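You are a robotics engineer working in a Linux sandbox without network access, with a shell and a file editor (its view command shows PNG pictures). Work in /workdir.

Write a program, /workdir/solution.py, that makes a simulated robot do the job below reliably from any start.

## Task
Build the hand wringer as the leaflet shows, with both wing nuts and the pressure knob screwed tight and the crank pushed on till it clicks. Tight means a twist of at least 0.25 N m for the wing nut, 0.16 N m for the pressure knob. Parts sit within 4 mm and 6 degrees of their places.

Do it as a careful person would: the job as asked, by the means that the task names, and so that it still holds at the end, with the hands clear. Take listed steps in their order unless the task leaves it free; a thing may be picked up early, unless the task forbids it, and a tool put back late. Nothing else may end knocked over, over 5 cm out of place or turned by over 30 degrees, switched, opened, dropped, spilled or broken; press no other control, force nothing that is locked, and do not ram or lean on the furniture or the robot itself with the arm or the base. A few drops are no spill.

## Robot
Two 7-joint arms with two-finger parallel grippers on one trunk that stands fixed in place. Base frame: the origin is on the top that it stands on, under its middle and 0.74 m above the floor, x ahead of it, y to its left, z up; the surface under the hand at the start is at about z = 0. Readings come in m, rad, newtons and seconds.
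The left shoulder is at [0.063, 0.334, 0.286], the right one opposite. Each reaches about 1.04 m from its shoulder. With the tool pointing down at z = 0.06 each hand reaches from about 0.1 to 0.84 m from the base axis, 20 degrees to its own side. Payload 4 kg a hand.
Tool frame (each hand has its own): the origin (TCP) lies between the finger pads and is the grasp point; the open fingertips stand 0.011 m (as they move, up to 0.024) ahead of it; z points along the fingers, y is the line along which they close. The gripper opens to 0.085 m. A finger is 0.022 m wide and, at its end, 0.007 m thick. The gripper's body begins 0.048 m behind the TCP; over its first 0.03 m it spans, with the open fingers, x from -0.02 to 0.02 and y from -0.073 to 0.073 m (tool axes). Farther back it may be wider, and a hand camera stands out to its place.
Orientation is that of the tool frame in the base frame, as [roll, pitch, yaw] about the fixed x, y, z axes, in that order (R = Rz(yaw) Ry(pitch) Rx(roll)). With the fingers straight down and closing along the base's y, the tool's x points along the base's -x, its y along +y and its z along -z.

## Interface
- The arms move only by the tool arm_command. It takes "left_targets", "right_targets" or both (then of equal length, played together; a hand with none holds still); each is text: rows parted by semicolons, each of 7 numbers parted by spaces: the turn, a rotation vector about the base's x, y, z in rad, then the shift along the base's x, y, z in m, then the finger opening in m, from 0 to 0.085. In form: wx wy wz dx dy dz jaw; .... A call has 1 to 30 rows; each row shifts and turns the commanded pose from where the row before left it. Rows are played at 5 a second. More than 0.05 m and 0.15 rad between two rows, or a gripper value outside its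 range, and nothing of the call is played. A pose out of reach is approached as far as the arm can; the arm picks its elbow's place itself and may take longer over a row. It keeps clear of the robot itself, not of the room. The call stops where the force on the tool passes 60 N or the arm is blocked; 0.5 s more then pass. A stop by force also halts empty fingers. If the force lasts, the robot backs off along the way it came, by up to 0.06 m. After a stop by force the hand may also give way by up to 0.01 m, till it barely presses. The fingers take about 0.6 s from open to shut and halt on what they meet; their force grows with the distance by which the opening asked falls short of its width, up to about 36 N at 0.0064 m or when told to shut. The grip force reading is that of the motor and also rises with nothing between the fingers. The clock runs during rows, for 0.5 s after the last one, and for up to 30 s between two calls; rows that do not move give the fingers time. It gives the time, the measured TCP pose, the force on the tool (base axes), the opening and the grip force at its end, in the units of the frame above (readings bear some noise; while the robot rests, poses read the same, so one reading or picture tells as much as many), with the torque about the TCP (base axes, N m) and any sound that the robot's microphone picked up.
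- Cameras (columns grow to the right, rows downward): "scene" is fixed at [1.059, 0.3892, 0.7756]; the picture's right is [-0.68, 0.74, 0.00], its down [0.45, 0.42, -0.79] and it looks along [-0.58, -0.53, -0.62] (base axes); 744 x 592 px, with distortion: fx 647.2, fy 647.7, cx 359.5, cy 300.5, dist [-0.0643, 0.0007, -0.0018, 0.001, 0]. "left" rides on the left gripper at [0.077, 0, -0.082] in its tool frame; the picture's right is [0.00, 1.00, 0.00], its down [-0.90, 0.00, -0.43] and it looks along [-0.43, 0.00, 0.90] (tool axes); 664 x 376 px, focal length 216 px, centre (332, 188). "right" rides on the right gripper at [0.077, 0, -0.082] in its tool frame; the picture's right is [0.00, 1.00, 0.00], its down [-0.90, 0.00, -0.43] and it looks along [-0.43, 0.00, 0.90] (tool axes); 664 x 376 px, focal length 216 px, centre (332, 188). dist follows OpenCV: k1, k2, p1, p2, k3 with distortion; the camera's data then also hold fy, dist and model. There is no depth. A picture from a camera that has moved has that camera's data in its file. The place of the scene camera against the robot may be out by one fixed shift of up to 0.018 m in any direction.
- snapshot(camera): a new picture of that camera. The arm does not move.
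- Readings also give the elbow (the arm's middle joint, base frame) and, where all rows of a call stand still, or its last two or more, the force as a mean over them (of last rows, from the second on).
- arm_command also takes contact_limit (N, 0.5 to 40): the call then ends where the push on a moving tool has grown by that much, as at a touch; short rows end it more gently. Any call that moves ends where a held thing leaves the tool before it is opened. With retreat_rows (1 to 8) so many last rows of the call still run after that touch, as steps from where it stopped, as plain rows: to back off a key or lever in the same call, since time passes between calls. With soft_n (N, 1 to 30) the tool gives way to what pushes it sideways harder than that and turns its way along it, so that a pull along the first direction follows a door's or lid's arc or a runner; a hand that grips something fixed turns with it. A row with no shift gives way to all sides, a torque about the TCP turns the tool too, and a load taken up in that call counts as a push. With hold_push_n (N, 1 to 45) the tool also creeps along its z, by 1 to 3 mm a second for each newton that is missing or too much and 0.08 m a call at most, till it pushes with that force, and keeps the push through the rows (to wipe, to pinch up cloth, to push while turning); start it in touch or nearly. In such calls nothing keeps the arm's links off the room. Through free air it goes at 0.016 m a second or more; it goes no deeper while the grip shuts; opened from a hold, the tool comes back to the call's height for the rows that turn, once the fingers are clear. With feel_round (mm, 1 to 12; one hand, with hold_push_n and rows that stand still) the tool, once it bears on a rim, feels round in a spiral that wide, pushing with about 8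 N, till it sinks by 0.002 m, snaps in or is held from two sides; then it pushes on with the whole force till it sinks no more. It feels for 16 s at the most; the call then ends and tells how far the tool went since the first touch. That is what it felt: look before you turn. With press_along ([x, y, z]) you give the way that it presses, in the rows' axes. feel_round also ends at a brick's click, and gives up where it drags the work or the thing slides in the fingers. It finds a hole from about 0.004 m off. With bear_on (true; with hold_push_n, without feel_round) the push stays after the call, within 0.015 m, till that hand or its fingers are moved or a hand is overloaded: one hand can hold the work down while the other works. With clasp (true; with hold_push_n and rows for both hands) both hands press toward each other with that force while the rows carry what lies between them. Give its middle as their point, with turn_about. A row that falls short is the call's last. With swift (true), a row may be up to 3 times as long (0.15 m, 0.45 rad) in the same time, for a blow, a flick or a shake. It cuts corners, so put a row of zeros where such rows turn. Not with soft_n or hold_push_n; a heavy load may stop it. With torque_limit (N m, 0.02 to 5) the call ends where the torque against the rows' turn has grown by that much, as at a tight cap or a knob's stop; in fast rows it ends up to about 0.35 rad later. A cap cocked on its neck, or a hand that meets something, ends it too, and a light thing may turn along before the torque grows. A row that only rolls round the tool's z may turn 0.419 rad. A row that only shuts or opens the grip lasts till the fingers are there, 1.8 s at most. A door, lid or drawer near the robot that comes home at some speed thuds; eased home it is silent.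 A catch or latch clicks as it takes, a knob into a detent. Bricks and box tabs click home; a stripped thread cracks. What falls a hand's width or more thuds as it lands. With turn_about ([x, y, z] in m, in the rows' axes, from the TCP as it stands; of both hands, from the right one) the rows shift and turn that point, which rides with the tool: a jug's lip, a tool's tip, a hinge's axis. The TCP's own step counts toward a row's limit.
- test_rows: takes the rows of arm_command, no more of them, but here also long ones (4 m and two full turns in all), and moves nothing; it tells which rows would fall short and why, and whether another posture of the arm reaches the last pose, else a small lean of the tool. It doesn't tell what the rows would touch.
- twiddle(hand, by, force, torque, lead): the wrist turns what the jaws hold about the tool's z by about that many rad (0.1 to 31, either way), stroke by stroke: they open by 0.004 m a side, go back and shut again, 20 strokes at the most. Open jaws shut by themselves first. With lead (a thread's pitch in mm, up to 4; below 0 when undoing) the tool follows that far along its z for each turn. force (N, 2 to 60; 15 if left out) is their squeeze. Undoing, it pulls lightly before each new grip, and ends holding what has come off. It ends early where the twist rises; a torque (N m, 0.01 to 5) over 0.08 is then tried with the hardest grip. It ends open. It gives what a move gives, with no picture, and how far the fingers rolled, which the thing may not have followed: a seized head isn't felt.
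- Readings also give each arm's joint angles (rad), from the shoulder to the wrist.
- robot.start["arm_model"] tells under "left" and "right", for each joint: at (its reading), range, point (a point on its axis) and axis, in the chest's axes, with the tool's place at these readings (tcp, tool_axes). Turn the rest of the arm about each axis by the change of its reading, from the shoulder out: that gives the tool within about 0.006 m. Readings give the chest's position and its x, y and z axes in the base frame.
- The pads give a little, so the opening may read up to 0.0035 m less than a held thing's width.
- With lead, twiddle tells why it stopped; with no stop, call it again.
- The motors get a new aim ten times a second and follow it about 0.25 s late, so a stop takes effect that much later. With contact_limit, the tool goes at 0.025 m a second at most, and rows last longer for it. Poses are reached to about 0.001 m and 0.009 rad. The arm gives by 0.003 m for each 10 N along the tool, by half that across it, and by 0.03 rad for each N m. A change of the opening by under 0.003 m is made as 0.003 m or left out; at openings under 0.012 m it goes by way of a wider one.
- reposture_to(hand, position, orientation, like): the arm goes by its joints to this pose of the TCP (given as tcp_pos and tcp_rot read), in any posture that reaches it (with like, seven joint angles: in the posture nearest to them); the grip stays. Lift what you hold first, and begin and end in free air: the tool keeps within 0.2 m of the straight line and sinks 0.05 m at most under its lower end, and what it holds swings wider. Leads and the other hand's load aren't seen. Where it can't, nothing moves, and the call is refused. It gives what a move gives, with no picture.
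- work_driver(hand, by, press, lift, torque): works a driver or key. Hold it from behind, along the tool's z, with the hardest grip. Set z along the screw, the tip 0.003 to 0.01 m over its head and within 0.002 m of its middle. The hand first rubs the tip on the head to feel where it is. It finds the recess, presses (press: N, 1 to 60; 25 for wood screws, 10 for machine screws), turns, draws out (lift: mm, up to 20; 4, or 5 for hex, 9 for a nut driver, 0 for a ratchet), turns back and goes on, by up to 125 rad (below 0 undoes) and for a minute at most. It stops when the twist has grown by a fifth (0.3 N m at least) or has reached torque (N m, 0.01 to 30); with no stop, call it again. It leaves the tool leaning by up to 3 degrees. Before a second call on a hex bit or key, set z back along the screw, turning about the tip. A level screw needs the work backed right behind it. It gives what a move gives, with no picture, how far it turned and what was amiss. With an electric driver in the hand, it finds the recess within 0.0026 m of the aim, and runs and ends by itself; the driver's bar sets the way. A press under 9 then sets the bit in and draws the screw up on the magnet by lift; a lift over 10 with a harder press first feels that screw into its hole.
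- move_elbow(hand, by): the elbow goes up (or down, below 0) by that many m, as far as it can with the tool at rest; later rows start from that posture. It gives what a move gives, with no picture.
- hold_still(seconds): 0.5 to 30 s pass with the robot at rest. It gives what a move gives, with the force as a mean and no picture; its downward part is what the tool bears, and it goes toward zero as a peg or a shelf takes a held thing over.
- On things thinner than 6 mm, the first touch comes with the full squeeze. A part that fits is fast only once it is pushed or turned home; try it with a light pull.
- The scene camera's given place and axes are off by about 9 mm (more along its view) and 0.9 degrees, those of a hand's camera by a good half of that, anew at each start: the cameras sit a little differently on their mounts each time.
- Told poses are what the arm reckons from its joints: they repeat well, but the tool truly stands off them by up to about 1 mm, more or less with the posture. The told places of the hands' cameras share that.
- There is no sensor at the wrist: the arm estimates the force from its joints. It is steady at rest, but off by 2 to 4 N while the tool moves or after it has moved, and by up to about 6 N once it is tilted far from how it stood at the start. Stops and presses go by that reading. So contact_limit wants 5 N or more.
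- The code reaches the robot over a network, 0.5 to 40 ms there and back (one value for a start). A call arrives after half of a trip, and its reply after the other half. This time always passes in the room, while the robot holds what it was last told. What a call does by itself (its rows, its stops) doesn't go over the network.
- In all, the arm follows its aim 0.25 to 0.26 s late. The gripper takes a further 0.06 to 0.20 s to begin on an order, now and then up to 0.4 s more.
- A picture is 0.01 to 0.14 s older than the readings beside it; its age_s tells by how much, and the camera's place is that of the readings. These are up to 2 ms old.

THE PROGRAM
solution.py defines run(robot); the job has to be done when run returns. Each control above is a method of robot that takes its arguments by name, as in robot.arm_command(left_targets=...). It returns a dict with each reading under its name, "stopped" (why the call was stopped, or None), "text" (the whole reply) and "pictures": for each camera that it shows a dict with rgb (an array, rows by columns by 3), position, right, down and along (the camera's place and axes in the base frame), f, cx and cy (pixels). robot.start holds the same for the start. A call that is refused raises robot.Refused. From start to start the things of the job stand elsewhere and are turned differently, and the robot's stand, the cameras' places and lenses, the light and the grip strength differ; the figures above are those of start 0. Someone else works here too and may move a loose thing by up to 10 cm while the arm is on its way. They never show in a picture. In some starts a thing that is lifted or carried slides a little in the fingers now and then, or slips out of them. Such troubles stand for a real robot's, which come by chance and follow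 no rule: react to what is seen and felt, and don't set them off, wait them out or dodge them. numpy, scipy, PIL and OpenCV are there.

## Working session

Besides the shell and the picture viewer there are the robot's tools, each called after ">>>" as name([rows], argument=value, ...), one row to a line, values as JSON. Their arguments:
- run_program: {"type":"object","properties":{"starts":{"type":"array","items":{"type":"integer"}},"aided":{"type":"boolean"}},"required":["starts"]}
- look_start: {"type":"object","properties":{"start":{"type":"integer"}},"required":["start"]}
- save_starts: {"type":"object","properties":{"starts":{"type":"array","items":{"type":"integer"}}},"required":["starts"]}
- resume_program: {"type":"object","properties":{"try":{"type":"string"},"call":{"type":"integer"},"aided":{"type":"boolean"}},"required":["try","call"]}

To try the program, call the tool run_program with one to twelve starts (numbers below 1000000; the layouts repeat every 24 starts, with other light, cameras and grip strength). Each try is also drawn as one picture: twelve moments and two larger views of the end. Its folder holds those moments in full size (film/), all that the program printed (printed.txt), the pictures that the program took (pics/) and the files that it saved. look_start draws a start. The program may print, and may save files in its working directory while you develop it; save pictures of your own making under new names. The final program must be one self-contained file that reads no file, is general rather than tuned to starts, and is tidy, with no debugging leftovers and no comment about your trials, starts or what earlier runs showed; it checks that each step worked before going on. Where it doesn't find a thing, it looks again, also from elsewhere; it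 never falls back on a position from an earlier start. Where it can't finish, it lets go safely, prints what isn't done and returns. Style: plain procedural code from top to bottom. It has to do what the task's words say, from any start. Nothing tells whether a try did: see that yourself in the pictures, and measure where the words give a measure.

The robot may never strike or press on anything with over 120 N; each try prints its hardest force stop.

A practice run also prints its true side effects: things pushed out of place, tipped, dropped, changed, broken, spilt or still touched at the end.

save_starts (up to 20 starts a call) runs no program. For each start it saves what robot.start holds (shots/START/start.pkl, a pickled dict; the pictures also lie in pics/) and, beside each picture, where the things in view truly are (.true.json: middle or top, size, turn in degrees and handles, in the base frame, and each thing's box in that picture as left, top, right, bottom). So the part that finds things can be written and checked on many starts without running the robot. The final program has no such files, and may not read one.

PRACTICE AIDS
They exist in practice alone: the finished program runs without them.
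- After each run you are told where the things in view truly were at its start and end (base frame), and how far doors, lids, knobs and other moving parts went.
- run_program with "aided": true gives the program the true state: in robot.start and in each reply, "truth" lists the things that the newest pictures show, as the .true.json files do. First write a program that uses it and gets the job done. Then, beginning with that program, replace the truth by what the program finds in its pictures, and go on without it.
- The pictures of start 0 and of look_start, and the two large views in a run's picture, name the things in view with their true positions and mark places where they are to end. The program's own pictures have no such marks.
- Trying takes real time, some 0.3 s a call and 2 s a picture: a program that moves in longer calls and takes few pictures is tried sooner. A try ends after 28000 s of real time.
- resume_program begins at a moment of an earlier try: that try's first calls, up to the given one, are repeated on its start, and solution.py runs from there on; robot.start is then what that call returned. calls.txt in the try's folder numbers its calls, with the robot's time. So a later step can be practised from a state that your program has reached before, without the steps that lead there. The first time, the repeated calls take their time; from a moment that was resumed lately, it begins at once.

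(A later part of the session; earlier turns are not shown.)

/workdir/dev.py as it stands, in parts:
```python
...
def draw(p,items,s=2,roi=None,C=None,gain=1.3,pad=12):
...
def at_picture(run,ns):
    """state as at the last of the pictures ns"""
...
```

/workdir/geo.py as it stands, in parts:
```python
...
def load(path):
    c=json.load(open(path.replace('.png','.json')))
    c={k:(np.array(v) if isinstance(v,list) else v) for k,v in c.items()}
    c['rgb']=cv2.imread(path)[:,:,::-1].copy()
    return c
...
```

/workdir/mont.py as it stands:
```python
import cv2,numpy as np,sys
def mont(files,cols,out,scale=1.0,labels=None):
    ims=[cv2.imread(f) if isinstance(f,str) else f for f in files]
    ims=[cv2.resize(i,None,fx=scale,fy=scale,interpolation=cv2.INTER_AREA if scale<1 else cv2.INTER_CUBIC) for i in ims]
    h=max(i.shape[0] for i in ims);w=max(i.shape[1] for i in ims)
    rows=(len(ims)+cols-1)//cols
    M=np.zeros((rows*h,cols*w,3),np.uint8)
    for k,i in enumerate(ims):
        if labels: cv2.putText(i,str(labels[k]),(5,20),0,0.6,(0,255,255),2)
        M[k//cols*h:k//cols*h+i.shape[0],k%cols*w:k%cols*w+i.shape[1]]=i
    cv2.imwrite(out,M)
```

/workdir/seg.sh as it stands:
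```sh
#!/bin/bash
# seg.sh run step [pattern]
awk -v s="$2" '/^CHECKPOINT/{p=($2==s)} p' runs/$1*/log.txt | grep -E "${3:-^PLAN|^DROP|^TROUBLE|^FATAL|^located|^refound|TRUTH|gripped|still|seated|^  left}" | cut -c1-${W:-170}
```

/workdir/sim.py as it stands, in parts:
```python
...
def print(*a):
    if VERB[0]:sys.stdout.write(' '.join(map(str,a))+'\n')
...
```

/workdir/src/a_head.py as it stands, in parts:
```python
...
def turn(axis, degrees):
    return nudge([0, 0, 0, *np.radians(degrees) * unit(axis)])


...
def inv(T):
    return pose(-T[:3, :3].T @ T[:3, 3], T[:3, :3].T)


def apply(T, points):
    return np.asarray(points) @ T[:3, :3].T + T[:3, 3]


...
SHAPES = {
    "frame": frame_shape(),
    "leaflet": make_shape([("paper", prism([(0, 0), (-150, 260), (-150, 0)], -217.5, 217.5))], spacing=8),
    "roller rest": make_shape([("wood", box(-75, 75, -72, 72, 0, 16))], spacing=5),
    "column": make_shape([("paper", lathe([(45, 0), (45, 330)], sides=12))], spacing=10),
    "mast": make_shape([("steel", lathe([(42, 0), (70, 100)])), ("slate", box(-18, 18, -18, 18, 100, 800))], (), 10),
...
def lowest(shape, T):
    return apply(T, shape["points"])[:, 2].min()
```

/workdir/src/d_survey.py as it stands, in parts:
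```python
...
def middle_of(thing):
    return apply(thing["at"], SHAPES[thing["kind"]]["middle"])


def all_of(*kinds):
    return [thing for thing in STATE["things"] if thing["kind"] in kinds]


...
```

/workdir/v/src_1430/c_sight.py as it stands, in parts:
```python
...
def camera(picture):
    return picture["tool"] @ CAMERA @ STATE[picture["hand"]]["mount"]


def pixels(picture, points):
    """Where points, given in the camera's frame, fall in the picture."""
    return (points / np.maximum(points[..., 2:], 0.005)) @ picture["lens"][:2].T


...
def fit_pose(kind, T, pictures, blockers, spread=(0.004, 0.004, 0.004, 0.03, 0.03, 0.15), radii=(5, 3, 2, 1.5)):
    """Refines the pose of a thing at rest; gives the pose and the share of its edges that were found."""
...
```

```bash
cd /workdir; W=210 ./seg.sh 021_start75 11 . | grep -v "sweep\|judge" | grep -A4 "refound wing nut 1.54" | cut -c1-210; W=210 ./seg.sh 021_start75 11 . | grep -A12 "refound wing nut 1.54" | tail -8| cut -c1-200;  W=150 ./seg.sh 021_start75 11 '^PLAN|refound|gripped|TRUTH' | sed -n '20,34p'; grep -h "seated upper roller\|seated lower roller" runs/02[01]*/log.txt | cut -c10-60 | awk '{printf "%s; ", $0}' | sed 's/ roller//g; s/  */ /g' | cut -c1-1500
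```

```text
refound wing nut 1.54 moved [-0.29   0.377 -0.885] 1.0 low -1.1
  TRUTH 126 est-true [ 0.738 -0.211 -0.125] yaw 167.2 -12.0 tilt 90 true in frame [ -70.23  -273.339    7.671]
525 arm_command {} 1313.9 
    right off [ 0.151 -0.297 -0.531] 0.1 q [-1.264  0.819 -0.016  1.775 -0.328  1.121 -0.312] F [0.7 0.3 0.5] T [-0.17  0.39  0.19] w 52.5
526 arm_command {'contact_limit': 14} 1315.8 
    right off [0.142 0.177 0.393] 0.1 q [-1.248  0.855 -0.026  1.841 -0.353  1.016 -0.293] F [ 0.1 -0.7 -0.2] T [-0.23  0.14  0.21] w 52.5
527 arm_command {} 1317.4 stopped in row 1 (right hand): the held thing left the tool; the commanded pose is now the measured one
    right off [0.142 0.077 0.493] 0.1 q [-1.248  0.855 -0.026  1.841 -0.353  1.016 -0.293] F [ 0.1 -0.7 -0.5] T [-0.28  0.16  0.16] w 18.9
  gripped wing nut 18.9 of 38.0 0.1
528 arm_command {} 1318.6 
    right off [0. 0. 0.] 0.0 q [-1.248  0.855 -0.026  1.841 -0.353  1.016 -0.293] F [ 0.1 -0.5 -0.5] T [-0.29  0.17  0.16] w 51.4
529 arm_command {} 1319.5 
    right off [-0.455 -0.386 -0.263] 0.2 q [-1.269  0.789  0.002  1.726 -0.319  1.197 -0.319] F [ 1.5 -0.8  0.6] T [-0.07  0.4   0.18] w 52.2
refound wing nut 1.82 moved [ 0.117  0.167 -0.077] 1.9 low -0.2
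PLAN wing nut [('right', 2.2, 0.0), ('right', 2.4, 0.0)]  [ 0.     0.866 -0.5  ] [  0.    -18.96   25.946] [ 0.26 -0.56  0.  ]
refound wing nut 1.78 moved [-0.049 -0.194  0.017] 1.2 low -0.2
PLAN wing nut [('right', 2.3, 0.0), ('right', 2.4, 0.0)]  [ 0.     0.866 -0.5  ] [  0.    -18.96   25.946] [ 0.26 -0.56  0.  ]
refound wing nut 1.80 moved [0.008 0.114 0.048] 2.0 low -0.1
PLAN wing nut [('right', 2.2, 0.0), ('right', 2.4, 0.0)]  [ 0.     0.866 -0.5  ] [  0.    -18.96   25.946] [ 0.26 -0.56  0.  ]
refound wing nut 1.76 moved [ 0.291 -0.274 -0.066] 1.0 low -0.2
PLAN wing nut [('right', 2.3, 0.0), ('right', 2.4, 0.0)]  [ 0.     0.866 -0.5  ] [  0.    -18.96   25.946] [ 0.26 -0.56  0.  ]
refound wing nut 1.79 moved [-0.082  0.228  0.049] 1.5 low -0.1
PLAN wing nut [('right', 2.3, 0.0), ('right', 2.4, 0.0)]  [ 0.     0.866 -0.5  ] [  0.    -18.96   25.946] [ 0.26 -0.56  0.  ]
refound wing nut 1.79 moved [-0.249  0.013 -0.019] 1.4 low -0.1
PLAN wing nut [('right', 2.3, 0.0), ('right', 2.4, 0.0)]  [ 0.     0.866 -0.5  ] [  0.    -18.96   25.946] [ 0.26 -0.56  0.  ]
refound wing nut 1.76 moved [0.318 0.19  0.018] 1.7 low -0.1
PLAN wing nut [('right', 2.3, 0.0), ('right', 2.4, 0.0)]  [ 0.     0.866 -0.5  ] [  0.    -18.96   25.946] [ 0.26 -0.56  0.  ]
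lower [0.593 0.611 0.726] 0.1 0.77; upper [-0.692 0.884 0.543] 0.5 0.79; lower [0.21 0.29 1.081] 0.1 0.76; upper [ 0.904 -0.213 0.661] 0.3 0.78; lower [-0.119 0.052 1.328] 0.2 0.67; upper [-0.647 -0.613 0.263] 0.7 0.77; lower [0.722 1.169 1.086] 0.4 0.74; upper [-0.76 0.717 0.398] 0.3 0.78; lower [0.837 0.636 0.632] 0.2 0.80; upper [-0.705 -0.488 0.383] 0.2 0.77; lower [0.132 0.909 0.515] 0.2 0.75; upper [0.768 0.012 0.209] 0.2 0.76; lower [0.251 0.792 0.858] 0.3 0.83; upper [ 0.541 -0.808 0.463] 0.2 0.87; lower [0.387 0.281 0.875] 0.4 0.62; lower [-0.848 0.429 0.333] 0.4 0.77; upper [-0.546 -0.092 0.289] 0.2 0.68; lower [-0.24 0.578 0.486] 0.2 0.76; upper [-0.735 -0.14 0.47 ] 0.5 0.80; lower [-0.019 0.281 0.827] 0.1 0.83; upper [-0.705 -0.107 0.108] 0.6 0.82; lower [0.334 0.709 0.993] 0.3 0.78; upper [-0.572 0.226 0.237] 0.6 0.73; lower [0.694 0.516 0.934] 0.2 0.73; lower [0.367 0.807 0.806] 0.4 0.79; upper [-0.865 0.488 0.382] 0.2 0.81; lower [ 0.125 -0.01 0.562] 0.2 0.73; upper [ 0.623 -0.142 0.532] 0.2 0.75; upper [0.243 0.842 0.173] 0.5 0.83; lower [ 0.215 -0.232 1.155] 0.2 0.76; upper [-0.73 0.55 0.467] 0.6 0.79; lower [0.554 0.425 1.071] 0.3 0.80; upper [-0.702 0.527 0.342] 0.6 0.78; 
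```

```bash
cd /workdir; cat > t27.py <<'EOF'
from dev import *
ims=[]
def crop(p,c,half=22,s=6):
    u=pixels(p,apply(inv(camera(p)),c)).round().astype(int);im=np.pad(draw(p,[],1),((half,half),(half,half),(0,0)))
    if not(0<u[0]<664 and 0<u[1]<376):return np.zeros((2*half*s,2*half*s,3),np.uint8)
    return cv2.resize(im[u[1]:u[1]+2*half,u[0]:u[0]+2*half],None,fx=s,fy=s,interpolation=cv2.INTER_CUBIC)
if __name__=='__main__':
  for run,ns,c in(('021_start75',[125,126,139,140],(70.23,0,0)),('021_start73',[143,144,145,146],None)):
    P=at_picture(run,ns);nut=min(all_of('wing nut'),key=lambda t:abs(t['at'][2,2]));print(nut['at'][2,:3])
    ims+=[crop(p,middle_of(nut),33,4) for p in P]
  P=at_picture('021_start75',[75,76,77,78]);ims+=[crop(p,np.array([.454,-.411,.001]),44,3) for p in P]
  P=at_picture('021_start93',[108,109,110,111]);ims+=[crop(p,np.array([.471,-.094,.001]),66,2) for p in P]
  mont(ims,4,'v/t.png')
EOF
python3 t27.py; W=120 ./seg.sh 021_start75 11 'tumbled' | head -7 | tail -2;  W=210 ./seg.sh 021_start75 11 . | grep -v "sweep\|judge" | grep -A6 "refound wing nut 1.80" | cut -c1-200 | tail -5
```

```text
[ 0.    -0.997 -0.082]
[-0.    -0.995 -0.1  ]
    tumbled 5 [ 0.459 -0.36   0.016] [ 0.347  0.938 -0.006] -38 share 0.73 cover 0.58 merit 1.31
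    tumbled 0 [ 0.459 -0.36   0.016] [ 0.347  0.938 -0.006] -38 share 0.73 cover 0.58 merit 1.31
PLAN wing nut [('right', 2.2, 0.0), ('right', 2.4, 0.0)]  [ 0.     0.866 -0.5  ] [  0.    -18.96   25.946] [ 0.26 -0.56  0.  ]
route right [array([ 0.17 , -0.557,  0.181]), array([ 0.222, -0.549,  0.106])] [ 0.222 -0.549  0.106]
575 reposture_to {'hand': 'right'} 1438.9 
    right off [ 0.004  0.285 -0.314] 0.4 q [-0.93   0.281  0.007  2.34   0.003  0.524  0.686] F [ 0.4 -0.7 -1. ] T [0.07 0.11 0.22] w 85.1
576 snapshot {'camera': 'right'} None 
```

View /workdir/v/t.png

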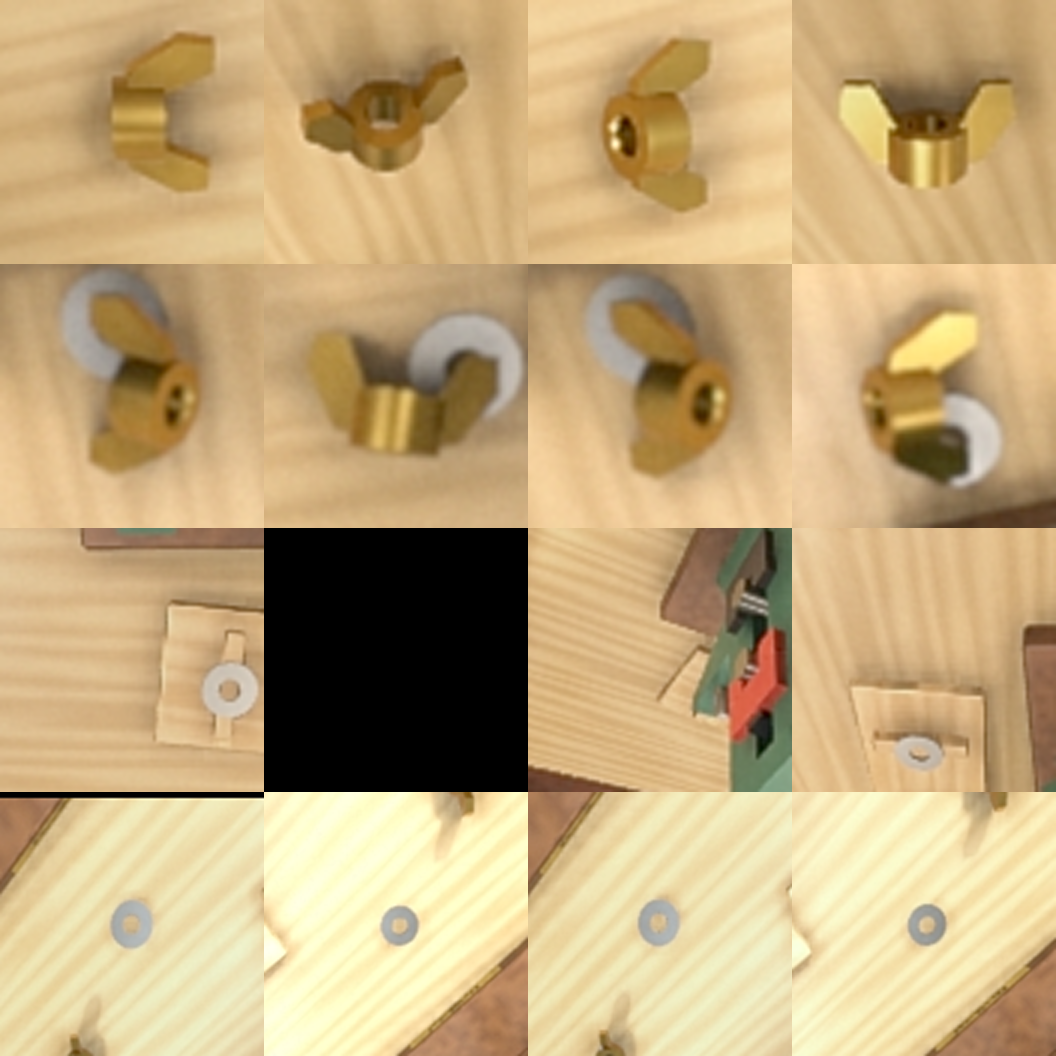

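```bash
cd /workdir; cat > t28.py <<'EOF'
from dev import *
def truth(run,n,name):
    d=pickle.load(open(glob.glob(f'runs/{run}*/P%03d.pkl'%n)[0],'rb'));return [(np.round(t['centre'],3),t.get('tilt')) for t in d['truth'] or [] if t['name'].endswith(name)]
if __name__=='__main__':
  for run,ns in(('021_start75',(76,80,84,88)),('021_start73',(82,88,94,100,110,120))):
    for n in ns:print(run,n,truth(run,n,'washer'))
  P=at_picture('021_start75',[125,126,139,140][2:]);nut=min(all_of('wing nut'),key=lambda t:abs(t['at'][2,2]))
  for r in(-22,0,22):
    T,s=fit_pose('wing nut',nut['at']@turn(Z,r),P,[],[.002]*3+[.15]*3,(3,2,2,1.5));print(T[2,:3],s,lowest(SHAPES['wing nut'],T))
EOF
python3 t28.py; W=130 ./seg.sh 021_start73 15 | head -24 | grep -v TRUTH; W=130 ./seg.sh 021_start93 9 | tail -4
```

```text
021_start75 76 [(array([ 0.462, -0.372,  0.017]), 0), (array([ 0.466, -0.285,  0.018]), 90)]
021_start75 80 [(array([ 0.462, -0.372,  0.017]), 0), (array([ 0.466, -0.285,  0.018]), 90)]
021_start75 84 [(array([ 0.462, -0.372,  0.017]), 0), (array([ 0.466, -0.285,  0.018]), 90)]
021_start75 88 [(array([ 0.462, -0.372,  0.017]), 0), (array([ 0.466, -0.285,  0.018]), 90)]
021_start73 82 [(array([ 0.354, -0.413,  0.009]), 129), (array([ 0.513, -0.128,  0.017]), 0)]
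021_start73 88 [(array([ 0.354, -0.413,  0.009]), 129), (array([ 0.513, -0.128,  0.017]), 0)]
021_start73 94 [(array([ 0.354, -0.413,  0.009]), 129), (array([ 0.513, -0.128,  0.017]), 0)]
021_start73 100 [(array([ 0.354, -0.413,  0.009]), 129), (array([ 0.513, -0.128,  0.017]), 0)]
021_start73 110 [(array([ 0.354, -0.413,  0.009]), 129), (array([ 0.513, -0.128,  0.017]), 0)]
021_start73 120 [(array([ 0.336, -0.398,  0.001]), 180), (array([ 0.513, -0.128,  0.017]), 0)]
[ 0.336 -0.94  -0.064] 0.4790363135482148 -0.0013111283407054378
[ 0.046 -0.996 -0.071] 0.5036977236379316 -0.0017355286173131416
[-0.216 -0.974 -0.072] 0.48920897930277757 -0.0015215574343287498
PLAN crank [('right', 0.2, 0.0), ('right', 1.7, 0.0)]  [ 0.951 -0.309  0.   ] [-16.237  27.276   0.   ] 
refound crank 1.91 moved [ 0.301 -0.108 -0.536] 0.5 low -0.9
PLAN crank [('right', 0.2, 0.0), ('right', 1.7, 0.0)]  [ 0.951 -0.309  0.   ] [-16.237  27.276   0.   ] 
refound crank 1.84 moved [-0.119  0.041  0.152] 0.9 low -0.3
PLAN crank [('right', 0.2, 0.0), ('right', 1.7, 0.0)]  [ 0.951 -0.309  0.   ] [-16.237  27.276   0.   ] 
refound crank 1.93 moved [ 0.263 -0.116 -0.222] 0.5 low -1.3
PLAN crank [('right', 0.2, 0.0), ('right', 1.7, 0.0)]  [ 0.951 -0.309  0.   ] [-16.237  27.276   0.   ] 
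refound crank 1.78 moved [-0.53   0.242  0.269] 1.2 low -0.1
PLAN crank [('right', 0.2, 0.0), ('right', 1.7, 0.0)]  [ 0.951 -0.309  0.   ] [-16.237  27.276   0.   ] 
refound crank 1.77 moved [ 0.167 -0.36  -0.387] 1.2 low -0.5
PLAN crank [('right', 0.2, 0.0), ('right', 1.7, 0.0)]  [ 0.951 -0.309  0.   ] [-16.237  27.276   0.   ] 
refound crank 1.87 moved [0.172 0.103 0.011] 0.8 low -0.8
PLAN crank [('right', 0.2, 0.0), ('right', 1.7, 0.0)]  [ 0.951 -0.309  0.   ] [-16.237  27.276   0.   ] 
refound crank 1.78 moved [-0.374  0.063 -0.048] 1.5 low -0.4
PLAN crank [('right', 0.2, 0.0), ('right', 1.7, 0.0)]  [ 0.951 -0.309  0.   ] [-16.237  27.276   0.   ] 
refound crank 1.91 moved [ 0.305 -0.712  0.054] 1.8 low -0.3
refound crank 1.59 moved [-0.202 -0.676  1.025] 3.5 low -0.5
located crank flat True best 1 0.85 first 0.85
PLAN crank [('right', 0.2, 0.0), ('right', 1.7, 0.0)]  [ 0.951 -0.309  0.   ] [-16.237  27.276   0.   ] 
  still [ 0.654 -0.842 -0.794] 0.58
  gripped crank 24.7 of 25.0 43.5
TROUBLE the crank slipped out of the fingers
TROUBLE the washer slipped out of the fingers
refound washer 2.02 moved [  -8.103    8.559 -163.712] 127.3 low -0.4
refound washer 2.07 moved [ 0.078 -0.068 -0.083] 0.3 low -0.4
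FATAL no grip was found that moves the washer
```

```bash
cd /workdir; ls; wc -l src/*; cat build.sh; tail -3 solution.py
```

```text
build.sh
c0.py
dev.py
drops.py
e.py
e1.py
e2.py
e3.py
ed.py
errs.py
exp.sh
f1.pkl
f1.py
f2.pkl
f2.py
f3.pkl
f3.py
f4.pkl
f4.py
f5.py
fit0.py
geo.py
lib0.py
m_frame.py
m_parts.py
mont.py
old_head.py
pics
psim.sh
runs
seg.sh
shots
show.sh
sim.py
solution.py
src
stack.py
start0
t1.py
t10.py
t11.py
t12.py
t13.py
t14.py
t15.py
t16.py
t17.py
t18.py
t19.py
t2.py
t20.py
t21.py
t22.py
t23.py
t24.py
t25.py
t26.py
t27.py
t28.py
t3.py
t4.py
t5.py
t6.py
t7.py
t8.py
t9.py
tr.py
v
x0.py
x1.py
zoom.py
   306 src/a_head.py
   295 src/b_motion.py
   365 src/c_sight.py
   268 src/d_survey.py
   141 src/d_tumble.py
   329 src/e_plan.py
   518 src/f_hands.py
    38 src/y_run.py
    63 src/z_dev.py
  2323 total
#!/bin/bash
# build.sh [final | path/to/Sxx.pkl]
cd /workdir
if [ "$1" = final ]; then cat src/[a-y]_*.py | grep -v '# DEV$' | sed 's/# FINAL //' > solution.py; else cat src/*.py > solution.py; fi
if [ -f "$1" ]; then python3 -c "
import pickle;b=open('$1','rb').read();print('call',pickle.loads(b)['calls']);open('solution.py','a').write('RESUME = %r\n'%b)"; fi
python3 -c "import ast;ast.parse(open('solution.py').read())" && wc -l solution.py
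        log("DROP", held["thing"]["kind"], "%.1f" % (STATE["reading"]["clock"] - d[1]), middle_of(held["thing"]), "in frame", apply(inv(all_of("frame")[0]["at"]), middle_of(held["thing"])))  # DEV
        for w in (min(0.085, held["width"] + 0.006), STATE[hand]["jaw"]): order("arm_command", **{hand + "_targets": "; ".join(["0 0 0 0 0 0 %.4f" % w] * 4)})  # DEV
DROPS = True
```

```bash
cd /workdir; cat src/f_hands.py
```

```text
# ---------------------------------------------------------------- measuring at the wringer

def near_things(thing, T, reach=0.2):
    return [other for other in loose_things([thing])
            if np.linalg.norm(middle_of(other) - T[:3, 3]) < reach + SHAPES[other["kind"]]["radius"]]


def loose_parts(thing, T, reach):
    """The parts that lie about within reach of a thing at T, the nearest first."""
    parts = [other for other in near_things(thing, T, reach)
             if other["kind"] in SEATS and not any(other.get(state) for state in ("fitted", "place", "waiting"))]
    return sorted(parts, key=lambda other: clearance(SHAPES[thing["kind"]], T, *models([other])[0], reach))


def watch(hand, thing, T):
    """Takes a picture of a part at T from the side, with the hand that doesn't hold it."""
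    shape, holder = SHAPES[thing["kind"]], other_hand(hand)
    middle, points = apply(T, shape["middle"]), apply(T, shape["at"][::len(shape["at"]) // 40])
    blockers = models(near_things(thing, T, 0.05)) + [(hand_model(STATE[holder]["jaw"]), tool(holder))]
    first_ray = unit(middle - (tool(holder) @ CAMERA)[:3, 3])
    options = []
    for heading, slant, far in itertools.product(range(0, 360, 30), (40, 55, 70), (0.17, 0.22, 0.3)):
        V = view_pose(middle, far + 0.3 * shape["radius"], heading, slant)
        eye = (V @ CAMERA)[:3, 3]
        ray = unit(middle - eye)
        q, strain = postures(hand, V)
        if len(q):
            shown = ~np.any([hidden(other, apply(inv(B), points), apply(inv(B), eye)) for other, B in blockers], 0)
            broadside = 1 - 0.8 * abs(ray @ T[:3, 1]) * (shape["radius"] > 0.06)
            options.append((shown.mean() ** 2 * (0.3 + np.linalg.norm(np.cross(ray, first_ray))) * broadside / far
                            / (1 + 0.1 * strain.min() + distance(V, STATE[hand]["aim"]) ** 0.3), V))
    return look_from(hand, [V for _, V in sorted(options, key=lambda option: -option[0])])


def register(picture, things, hiding):
    """Corrects the pose from which a picture was taken, so that it agrees with these things in it."""
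    told, lens = picture["tool"], CAMERA @ STATE[picture["hand"]]["mount"]
    hiding = picture["hands"] + hiding

    def scene(x):
        return [(picture, SHAPES[thing["kind"]], thing["at"], told @ nudge(x) @ lens, hiding) for thing in things]

    offsets, share, sigma = fit_edges(scene, [0.0015] * 3 + [0.003] * 3, (5, 3, 2, 1.5))
    log("  registered", picture["hand"], offsets[:3] / MM, offsets[3:] * 1000, "%.2f" % share, sigma[:3] / MM)  # DEV
    return {**picture, "tool": told @ nudge(offsets)}


def measure(thing, T, pictures, pivot, spread, strays):
    """Fits a part that is at T to within the spread, or has strayed by one of these offsets, both taken about the
    pivot; gives its pose and the share of its edges that were found."""
    shape = SHAPES[thing["kind"]]
    around = models(near_things(thing, T))
    views = [(picture, camera(picture), picture["hands"] + around) for picture in pictures]

    def moved(offsets):
        return pivot @ nudge(offsets) @ inv(pivot) @ T

    poses = [T] + [moved(offsets) for offsets in strays]
    starts = [0]
    for i in scan_edges(shape, poses, views).argsort()[::-1][:60]:
        if len(starts) < 5 and all(np.abs(apply(poses[i] - poses[k], shape["points"])).max() > 0.0025 for k in starts[1:]):
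            starts.append(i)
    found = []
    for number, i in enumerate(starts):
        start = np.array(strays[i - 1]) if i else np.zeros(6)
        offsets, share, sigma = fit_edges(lambda x: [(p, shape, moved(start + x), C, hiding) for p, C, hiding in views],
                                          np.array(spread) * (2 if number else 1), (3, 2, 2, 1.5))
        log("    fit", (offsets + start)[:3] / MM, np.degrees((offsets + start)[3:]), "%.2f" % share, sigma[:3] / MM)  # DEV
        found.append((share - 0.05 * (number > 0), moved(start + offsets), share))
    return max(found, key=lambda one: one[0])[1:]


def sight(hand, thing, T, place):
    """Pictures of a part at about T by this hand and by the other, brought into line with what it is to go on."""
    pictures = watch(other_hand(hand), thing, T)
    pictures = [take_picture(hand)] + pictures
    hiding = models(near_things(thing, T)) + [(SHAPES[thing["kind"]], T)]
    return pictures[0]["tool"], [register(p, place["on"], hiding) if place["on"] else p for p in pictures]


def fit_held(hand, pictures):
    """Measures how the part sits in the fingers; the first picture is this hand's own."""
    held, true = STATE[hand]["held"], pictures[0]["tool"]
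    thing = held["thing"]
    radius = SHAPES[thing["kind"]]["radius"]
    slides = [(x, 0, z, 0, tip, 0) for x in np.arange(-8, 8.1) * 0.0012 for z in np.arange(-4, 8.1) * 0.0012
              for tip in np.arange(-8, 8.1) * min(0.07, 0.002 / radius)]
    T, share = measure(thing, true @ inv(held["at"]), pictures, true @ shift(z=fingertip(held["width"]) - 0.007),
                       (0.0006, 0.0002, 0.0006, 0.003, 0.004, 0.005 if radius > 0.06 else 0.015), slides)
    log("  held", thing["kind"], "slid", (inv(true @ inv(held["at"])) @ T)[:3, 3] / MM, "%.1f" % angle(true @ inv(held["at"]), T), "%.2f" % share)  # DEV
    keep_fit(pictures, thing, T)  # DEV
    held["at"], thing["at"] = inv(T) @ true, T


# ---------------------------------------------------------------- taking and setting down

def level(thing):
    """Takes the noise out of the tilt of a thing that lies flat."""
    middle = middle_of(thing)
    for (down, _), likeness in itertools.product(RESTS[thing["kind"]], likenesses(thing["kind"])[:2]):
        now = (thing["at"] @ likeness)[:3, :3] @ down
        if between(now, -Z) < 3:
            thing["at"] = about(middle, turn_onto(now, -Z)) @ thing["at"]
            return


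def nearest_likeness(kind, T, wanted):
    return min((T @ likeness for likeness in likenesses(kind)), key=lambda other: angle(other, wanted))


def close_on(hand, thing, T, grip):
    """Shuts the fingers on a part at T; tells whether they hold it, and opens them again if they don't."""
    rough = grip["use"] == "rough"
    width = set_jaw(hand, 0 if rough else grip["width"] - (0.008 if thing["kind"] == "drip pan" else 0.018))
    log("  gripped", thing["kind"], "%.1f of %.1f" % (width / MM, grip["width"] / MM), reading(hand, "gripper_force"))  # DEV
    if (0.006 if rough else grip["width"] - 0.0045) < width < grip["width"] + 0.002:
        STATE[hand]["held"] = {**grip, "thing": thing, "at": inv(T) @ STATE[hand]["aim"], "taken": STATE[hand]["aim"],
                               "width": width if rough else grip["width"]}
    else:
        set_jaw(hand, grip["opening"])
    return bool(STATE[hand]["held"])


def still_there(thing, pictures):
    """Finds a part again in new pictures, in its seat if it was put in one, else on the top near where it was."""
    if thing.get("place"):
        T, share = measure(thing, thing["at"], pictures, pose(middle_of(thing)), [0.0015] * 3 + [0.02] * 3, [])
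        log("  still", (T - thing["at"])[:3, 3] / MM, "%.2f" % share)  # DEV
        if share > 0.4:
            thing["at"] = T
            return True
    thing["lost"] = not refind(thing, pictures, 0.12, 0.85)
    level(thing)
    return not thing["lost"]


def reach_down(hand, thing, end, grip):
    """Brings the open fingers round a part; for a thin one they feel for what it lies on."""
    tips, points = lowest(hand_model(grip["width"]), end), apply(thing["at"], SHAPES[thing["kind"]]["points"])[:, 2]
    glide(hand, end @ shift(z=-0.035))
    if np.ptp(points) > 0.005 or tips < points.min() - 0.0005:
        return glide(hand, shift(z=max(0, 0.0008 - tips)) @ end, 0.01, contact_limit=14)
    glide(hand, end @ shift(z=0.005), 0.003, contact_limit=10)
    return tool(hand)[2, 3] < end[2, 3] + 0.002


def pick_up(thing, stance):
    """Looks at a part once more and lifts it; tells whether the hand has it."""
    hand, grip, kind = stance["hand"], stance["grip"], thing["kind"]
    park(other_hand(hand))
    end = stance["at"] @ grip["at"]
    heading = heading_of(-end[:3, 0])
    pictures = look_down(hand, middle_of(thing), 0.17 + 0.6 * SHAPES[kind]["radius"],
                         (heading + 90, heading - 90, heading, heading + 180))
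    set_jaw(hand, grip["opening"])
    go(hand, end @ shift(z=-0.06), stance["joints"])
    pictures.append(take_picture(hand))
    if not still_there(thing, pictures):
        return False
    keep_fit(pictures, thing, thing["at"])  # DEV
    T = nearest_likeness(kind, thing["at"], stance["at"])
    if distance(T, stance["at"]) > 0.008 or angle(T, stance["at"]) > 12:
        return False
    if reach_down(hand, thing, T @ grip["at"], grip) and close_on(hand, thing, T, grip):
        thing["place"] = None
        glide(hand, pose(stance["place"]["rise"] * stance["place"]["way"]) @ STATE[hand]["aim"], 0.015)
        return True
    shun(stance)
    glide(hand, STATE[hand]["aim"] @ shift(z=-0.06))
    for other in loose_parts(thing, thing["at"], 0.2):
        before = dict(other)
        if refind(other, pictures, 0.12, 0.85) and np.linalg.norm(middle_of(before) - middle_of(other)) < 0.02:
            other.update(before)
    return False


def let_go(hand):
    """Opens the fingers and draws them back."""
    arm = STATE[hand]
    held, arm["held"] = arm["held"], None
    if held:
        set_jaw(hand, held["opening"])
    glide(hand, arm["aim"] @ shift(z=-0.06), 0.015)


def line_up(stance):
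    """Brings the held part before its place and corrects its pose there; gives the tool's pose at the place."""
    hand, place = stance["hand"], stance["place"]
    thing, out = STATE[hand]["held"]["thing"], pose(place["rise"] * place["way"])
    end = stance["at"] @ STATE[hand]["held"]["at"]
    go(hand, out @ end, stance["joints"])
    for _ in range(4 * bool(place["on"])):
        told, pictures = sight(hand, thing, thing["at"], place)
        fit_held(hand, pictures)
        before, end = end, stance["at"] @ inv(thing["at"]) @ told
        glide(hand, out @ end)
        log("  corrected", (end - before)[:3, 3] / MM, "%.2f" % angle(end, before))  # DEV
        if distance(end, before) < 0.003 and angle(end, before) < 2:
            break
    return end


def lower_in(stance, aim, slack):
    """Lowers the held part to within slack of its place, aiming so far short; gives the tool's pose at the place."""
    hand, way = stance["hand"], stance["place"]["way"]
    across = np.array([np.cross(stance["at"][:3, 0], way), stance["at"][:3, 0]])
    for aside in ((0, 0), (0, 0), (1.4, 0), (-1.4, 0), (0, 1.4), (0, -1.4)):
        end = pose(aside @ across * MM) @ line_up(stance)
        glide(hand, pose(stance["place"]["rise"] * way) @ end)
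        glide(hand, pose(aim * way) @ end, 0.01, contact_limit=12)
        left = (tool(hand) - end)[:3, 3] @ way
        if left > slack and reading(hand, "wrist_force") @ way < 6:
            glide(hand, pose(aim * way) @ end, 0.005, contact_limit=14)
            left = (tool(hand) - end)[:3, 3] @ way
        log("  left", "%.1f" % (left / MM), "slack", slack)  # DEV
        if left < slack:
            return end
        glide(hand, pose(stance["place"]["rise"] * way) @ end, 0.012)
    raise RuntimeError(f"the {STATE[hand]['held']['thing']['kind']} didn't go into its place")


def set_down(stance):
    """Puts the held part in its seat and lets it go."""
    thing = STATE[stance["hand"]]["held"]["thing"]
    lower_in(stance, stance["short"] or -0.002, stance["short"] + 0.003)
    let_go(stance["hand"])
    thing["at"] = stance["at"]


def lay_down(hand):
    """Lowers the held part until it touches the top, and lets it go."""
    arm = STATE[hand]
    thing = arm["held"]["thing"]
    height = min(lowest(shape, arm["aim"] @ offset) for shape, offset in hand_and_load(hand))
    glide(hand, shift(z=-height - 0.003) @ arm["aim"], 0.008, contact_limit=10)
    let_go(hand)
    thing["at"] = shift(z=-lowest(SHAPES[thing["kind"]], thing["at"])) @ thing["at"]


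def hand_over(giving, taking):
    """Passes the held part to the other hand."""
    giver, taker, grip = giving["hand"], taking["hand"], taking["grip"]
    thing = STATE[giver]["held"]["thing"]
    go(giver, giving["at"] @ STATE[giver]["held"]["at"], giving["joints"])
    set_jaw(taker, grip["opening"])
    go(taker, taking["at"] @ grip["at"] @ shift(z=-0.075), taking["joints"])
    pictures = [take_picture(giver), take_picture(taker)]
    fit_held(giver, pictures)
    T = nearest_likeness(thing["kind"], thing["at"], taking["at"])
    end = T @ grip["at"]
    glide(taker, end @ shift(z=-0.05))
    if not (glide(taker, end, 0.01, contact_limit=14) and close_on(taker, thing, T, grip)):
        glide(taker, end @ shift(z=-0.075))
        raise RuntimeError(f"the {thing['kind']} couldn't be handed over")
    let_go(giver)
    park(giver)


def wrist_turn(hand):
    return STATE[hand]["signs"][6] * reading(hand, "joint angles")[6]


def twist(hand):
    """The torque that works against tightening."""
    return -reading(hand, "ft_torque") @ tool(hand)[:3, 2]


def wind(hand, zero, tight):
    """Turns what the fingers hold until the wrist stands at a quarter turn; tells whether the twist reached tight."""
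    for _ in range(12):
        rest = np.pi / 2 - wrist_turn(hand)
        if rest < 0.15:
            break
        if STATE["reading"]["stopped"] or twist(hand) - zero > 0.6 * tight:
            roll(hand, 0.08, step=0.05)
        else:
            roll(hand, rest, 0.0005 * rest, 0.125, torque_limit=0.42)
        log("NOTE wind", "q7 %.2f twist %.2f w %.1f z %.1f" % (wrist_turn(hand), twist(hand) - zero, reading(hand, "grip_width") / MM, tool(hand)[2, 3] / MM), reading(hand, "wrist_force"))  # DEV
        if twist(hand) - zero > tight:
            return True
    return False


def screw_in(stance):
    """Sets the held nut or knob on its thread and turns it, half a turn at a time, until it is tight."""
    hand, grip = stance["hand"], stance["grip"]
    arm = STATE[hand]
    thing = arm["held"]["thing"]
    lead_in, tight = THREADS[thing["kind"]]
    joints = np.r_[stance["joints"][:6], -1.9 * arm["signs"][6]]
    spun = turn(Z, np.degrees((stance["joints"] - joints)[6] * arm["signs"][6]))
    end = lower_in({**stance, "at": stance["at"] @ spun, "joints": joints}, 0.0, lead_in)
    home, arm["held"] = end @ inv(arm["held"]["at"]) @ grip["at"], None
    height, zeros = (tool(hand) - end)[2, 3], [0.0]
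    park(other_hand(hand))
    for _ in range(int(lead_in / 0.0006) + 8):
        thing["fast"] = wind(hand, np.mean(zeros), tight)
        if thing["fast"]:
            break
        set_jaw(hand, 0.048)
        roll(hand, -np.pi)
        zeros.append(twist(hand))
        height = max(height - 0.0006, 0.002)
        for _ in range(3):
            arm["aim"] = tool(hand)
            goal = pose(home[:3, 3] + height * Z, (turn_onto(arm["aim"][:3, 2], home[:3, 2]) @ arm["aim"])[:3, :3])
            if glide(hand, goal, 0.004) and distance(tool(hand), goal) < 0.002:
                break
        if not -0.0045 < set_jaw(hand, 0) - grip["width"] < 0.005:
            break
    thing["at"] = pose(stance["at"][:3, 3], (tool(hand) @ turn(Z, -28) @ inv(grip["at"]))[:3, :3])
    set_jaw(hand, 0.048)
    let_go(hand)


def push_on(stance):
    """Pushes the held crank onto its shaft until it clicks."""
    hand, way = stance["hand"], stance["place"]["way"]
    arm = STATE[hand]
    thing = arm["held"]["thing"]
    STATE["clicked"] = False
    end = lower_in(stance, -0.002, 0.008)
    for _ in range(25):
        if STATE["clicked"] or np.linalg.norm(reading(hand, "wrist_force")) > 54:
            break
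        glide(hand, pose(-0.0012 * way) @ arm["aim"])
        log("NOTE push", (tool(hand) - end)[:3, 3] / MM, reading(hand, "wrist_force"))  # DEV
    for _ in range(5):
        push = reading(hand, "wrist_force") @ way
        if push > 6:
            glide(hand, pose(0.00012 * push * way) @ arm["aim"])
    arm["aim"] = tool(hand)
    if not STATE["clicked"]:
        glide(hand, pose(stance["place"]["rise"] * way) @ end, 0.005)
        raise RuntimeError("the crank didn't click")
    let_go(hand)
    thing.update(at=stance["at"], fast=True)


def crank_way(hand, crank, raised_by):
    """The poses through which open fingers round the crank's handle turn it back by so many degrees."""
    axes, sign = pose(axes=all_of("frame")[0]["at"][:3, :3]), np.sign(raised_by)

    for share, lean, yaw in itertools.product((0.5, 0.35), (15, 0, 30, 45, -15), (-90, 90)):
        grasp = turn(X, -lean) @ turn(Z, yaw) @ DOWN @ shift(z=-0.015)
        way = [pose(apply(crank["at"] @ turn(Y, -done), (0, 0.052, -0.055))) @ axes @ turn(Y, share * (raised_by - done))
               @ shift(x=lead * sign) @ grasp
               for done, lead in zip(raised_by * np.array([0, 1, 2, 3, 4, 5, 6, 6]) / 6, [0] + [0.007] * 6 + [0])]
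        way = [way[0] @ shift(z=-0.06), *way, way[-1] @ shift(z=-0.06)]
        joints = [posture(hand, T) for T in way]
        if all(q is not None and link_room(hand, q) > 0 and np.abs(q - joints[0]).max() < 1.5
               and is_clear(hand_model(0.033), T, 0.004, loose_things([crank])) for q, T in zip(joints, way)):
            yield way


def hang_down(crank):
    """Turns the fitted crank by its handle until it is seen to hang straight down."""
    frame, hand = all_of("frame")[0], min(HANDS, key=lambda hand: distance(tool(hand), crank["at"]))
    for _ in range(5):
        pictures = sight(hand, crank, crank["at"], place_at(crank["at"], on=[frame]))[1]
        T, share = measure(crank, crank["at"], pictures, crank["at"], [0.001] * 3 + [0.01, 0.04, 0.01],
                           [(0, 0, 0, 0, swung, 0) for swung in np.arange(-2, 2, 0.03)])
        keep_fit(pictures, crank, T); log("NOTE share", share)  # DEV
        if share > 0.35:
            crank["at"] = T
        raised_by = np.degrees(rotvec(inv(frame["at"]) @ crank["at"])[1])
        log("NOTE crank raised by %.1f" % raised_by)  # DEV
        if abs(raised_by) < 3:
            return
        for hand, way in ((hand, way) for hand in HANDS for way in crank_way(hand, crank, raised_by)):
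            park(other_hand(hand))
            set_jaw(hand, 0.033)
            if travel(hand, way[0], posture(hand, way[0])):
                break
        else:
            break
        if all(glide(hand, T, 0.01, contact_limit=25) for T in way[1:-1]):
            crank["at"] = crank["at"] @ turn(Y, -raised_by)
        glide(hand, STATE[hand]["aim"] @ shift(z=-0.06), 0.015)
    raise RuntimeError("the crank is on, but doesn't hang straight down")


def seated(hand, thing, place):
    """Looks whether a part that was let go sits at its place."""
    wanted = thing["at"]
    pictures = sight(hand, thing, wanted, place)[1]
    strays = [(*up * place["way"], *lean * axis) for up in np.arange(0, place["rise"], 0.0012)
              for axis in wanted[:3, :2].T for lean in np.arange(-4, 5) * 0.002 / SHAPES[thing["kind"]]["radius"]]
    T, share = measure(thing, wanted, pictures, pose(middle_of(thing)), [0.001] * 3 + [0.012] * 3, strays)
    keep_fit(pictures, thing, T)  # DEV
    log("  seated", thing["kind"], (inv(wanted) @ T)[:3, 3] / MM, "%.1f" % angle(T, wanted), "%.2f" % share)  # DEV
    if share < 0.3:
        return thing.get("fast") or not search(thing, 1)
    rise = max(place["rise"] - (T - wanted)[:3, 3] @ place["way"], 0.02)
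    thing.update(at=T, place=place_at(T, rise, place["way"]))
    return share < 0.5 or (distance(T, wanted) < 0.004 and angle(T, wanted) < 7)


def look_round(hand, middle, far):
    """Takes pictures of a place from four sides."""
    front = heading_of(all_of("frame")[0]["at"][:3, 0])
    return [picture for heading in front + np.arange(0, 360, 90) for picture in look_from(
        hand, [view_pose(middle, far + more, heading + aside, slant)
               for slant in (45, 30) for more in (0, 0.07) for aside in (0, 25, -25)])]


def search(thing, rounds=3):
    """Seeks a part, ever farther from where it was; tells whether it was found."""
    middle, pictures = middle_of(thing) * (1, 1, 0), []
    first, second = sorted(HANDS, key=lambda hand: np.linalg.norm(STATE[hand]["shoulder"] - middle) + 0.2 * (hand == "left"))
    for hand, aside, far, reach in ((first, 0.07, 0.27, 0.17), (first, 0.17, 0.36, 0.35), (second, 0.2, 0.4, 0.6))[:rounds]:
        park(other_hand(hand))
        set_jaw(hand, 0.085)
        for heading in range(0, 360, 180 if aside < 0.1 else 90):
            pictures += look_down(hand, middle + apply(turn(Z, heading), aside * X), far, (heading, heading + 90, heading - 90))
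        if refind(thing, pictures, reach, 0.95):
            return True
        pictures += look_round(hand, middle + 0.04 * Z, far) if aside != 0.17 else []
        if locate(thing, pictures, reach):
            closer = look_round(hand, middle_of(thing), 0.16 + 0.5 * SHAPES[thing["kind"]]["radius"])
            closer += best_views(pictures, thing["kind"], thing["at"], loose_things([thing]), 2)
            if locate(thing, closer, 0.04):
                keep_fit(closer, thing, thing["at"])  # DEV
                return True
            thing.update(at=pose(middle + 0.1 * Z), lost=True)
    return False


def knob_socket():
    """Looks where the rack is now; gives the place in it where the knob stands upright."""
    rack = all_of("rack")[0]
    hand = min(HANDS, key=lambda hand: np.linalg.norm(STATE[hand]["shoulder"] - middle_of(rack)) + 0.2 * (hand == "left"))
    park(other_hand(hand))
    headings = heading_of(rack["at"][:3, 0]) + np.array([0, 180, 30, -150])
    refind(rack, look_down(hand, middle_of(rack), 0.2, headings) + look_down(hand, middle_of(rack), 0.24, headings + 90), 0.05, 0.88)
    return place_at(rack["at"] @ shift(0, 0.0581, 0.0105), 0.032, short=0.002, on=[rack])


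def lies_at(thing, place):
    """Whether a part that only has to be laid in its place lies there."""
    edges = SHAPES[thing["kind"]]["at"]
    return (place["use"] == "" and thing["kind"] != "crank"
            and cdist(apply(thing["at"], edges[::3]), apply(place["at"], edges)).min(1).max() < 0.004)


def put_aside(hand):
    """Lays what the hand holds on a free piece of the top, the way it lay before, or else under the upright hand."""
    held = STATE[hand]["held"]
    if held:
        thing = held["thing"]
        lying = (held["taken"] if held["taken"][2, 2] < -0.45 else DOWN) @ inv(held["at"])
        for T in free_places(thing, [lying]):
            end = shift(z=max(0, -lowest(hand_model(held["opening"]), T @ held["at"]))) @ T @ held["at"]
            if posture(hand, end) is not None and way_clear(hand, [end], 0.005, -0.001) and travel(hand, shift(z=0.06) @ end):
                lay_down(hand)
                thing["lost"] = True
                return
        raise RuntimeError(f"no place was found to lay the {thing['kind']} down")


def make_room(thing, goal):
    """Moves away a loose part that keeps the fingers from a part or from its goal."""
    kind = thing["kind"]
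    for place in [goal] * bool(goal) + [place_of(thing)]:
        near = loose_parts(thing, place["at"], 0.3)
        count = next((count for count in range(len(near) + 1) if stances(kind, place, loose_things([thing, *near[:count]]))), 0)
        if count:
            thing["waiting"] = True
            bring(near[count - 1], None)
            thing["waiting"] = False
            return
    if thing.get("baffling"):
        raise RuntimeError(f"no grip was found that moves the {kind}")
    thing.update(baffling=True, lost=True)


def carry(thing, stages, goal):
    """Makes one move of a part; tells whether that has brought it to its goal."""
    log("PLAN", thing["kind"], [(s["hand"], round(float(s["cost"]), 1), float(s["short"])) for s in stages], stages[0]["grip"]["use"], stages[0]["grip"]["at"][:3, 2], stages[0]["grip"]["at"][:3, 3] / MM, "" if stages[-1]["place"] is goal else stages[-1]["at"][:3, 3])  # DEV
    if not pick_up(thing, stages[0]):
        return False
    if len(stages) == 4:
        hand_over(*stages[1:3])
    last = stages[-1]
    if last["place"] is not goal:
        line_up(last)
        lay_down(last["hand"])
        return goal is None
    (screw_in if goal["use"] == "screw" else push_on if thing["kind"] == "crank" else set_down)(last)
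    return seated(last["hand"], thing, goal) or thing.get("fast")


def bring(thing, goal):
    """Moves a part to its goal, or out of the way if it has none, trying again where something goes amiss."""
    for _ in range(14):
        if thing.get("lost") and not search(thing):
            raise RuntimeError(f"the {thing['kind']} wasn't found again")
        if goal and lies_at(thing, goal):
            return
        if STATE["reading"]["clock"] - STATE["began"] > 1200: raise RuntimeError("too slow")  # DEV
        target = knob_socket() if goal and thing["kind"] == "pressure knob" and thing["at"][2, 2] < 0.9 else goal
        stages = plan_move(thing, target)
        if not stages:
            make_room(thing, target)
            continue
        try:
            if carry(thing, stages, target) and target is goal:
                return
        except RuntimeError as trouble:
            print(f"Trying again: {trouble}.")
            log("TROUBLE", trouble)  # DEV
            for stance in stages:
                shun(stance)
            for hand in HANDS:
                put_aside(hand)
    raise RuntimeError(f"the {thing['kind']} couldn't be brought to its place")
```

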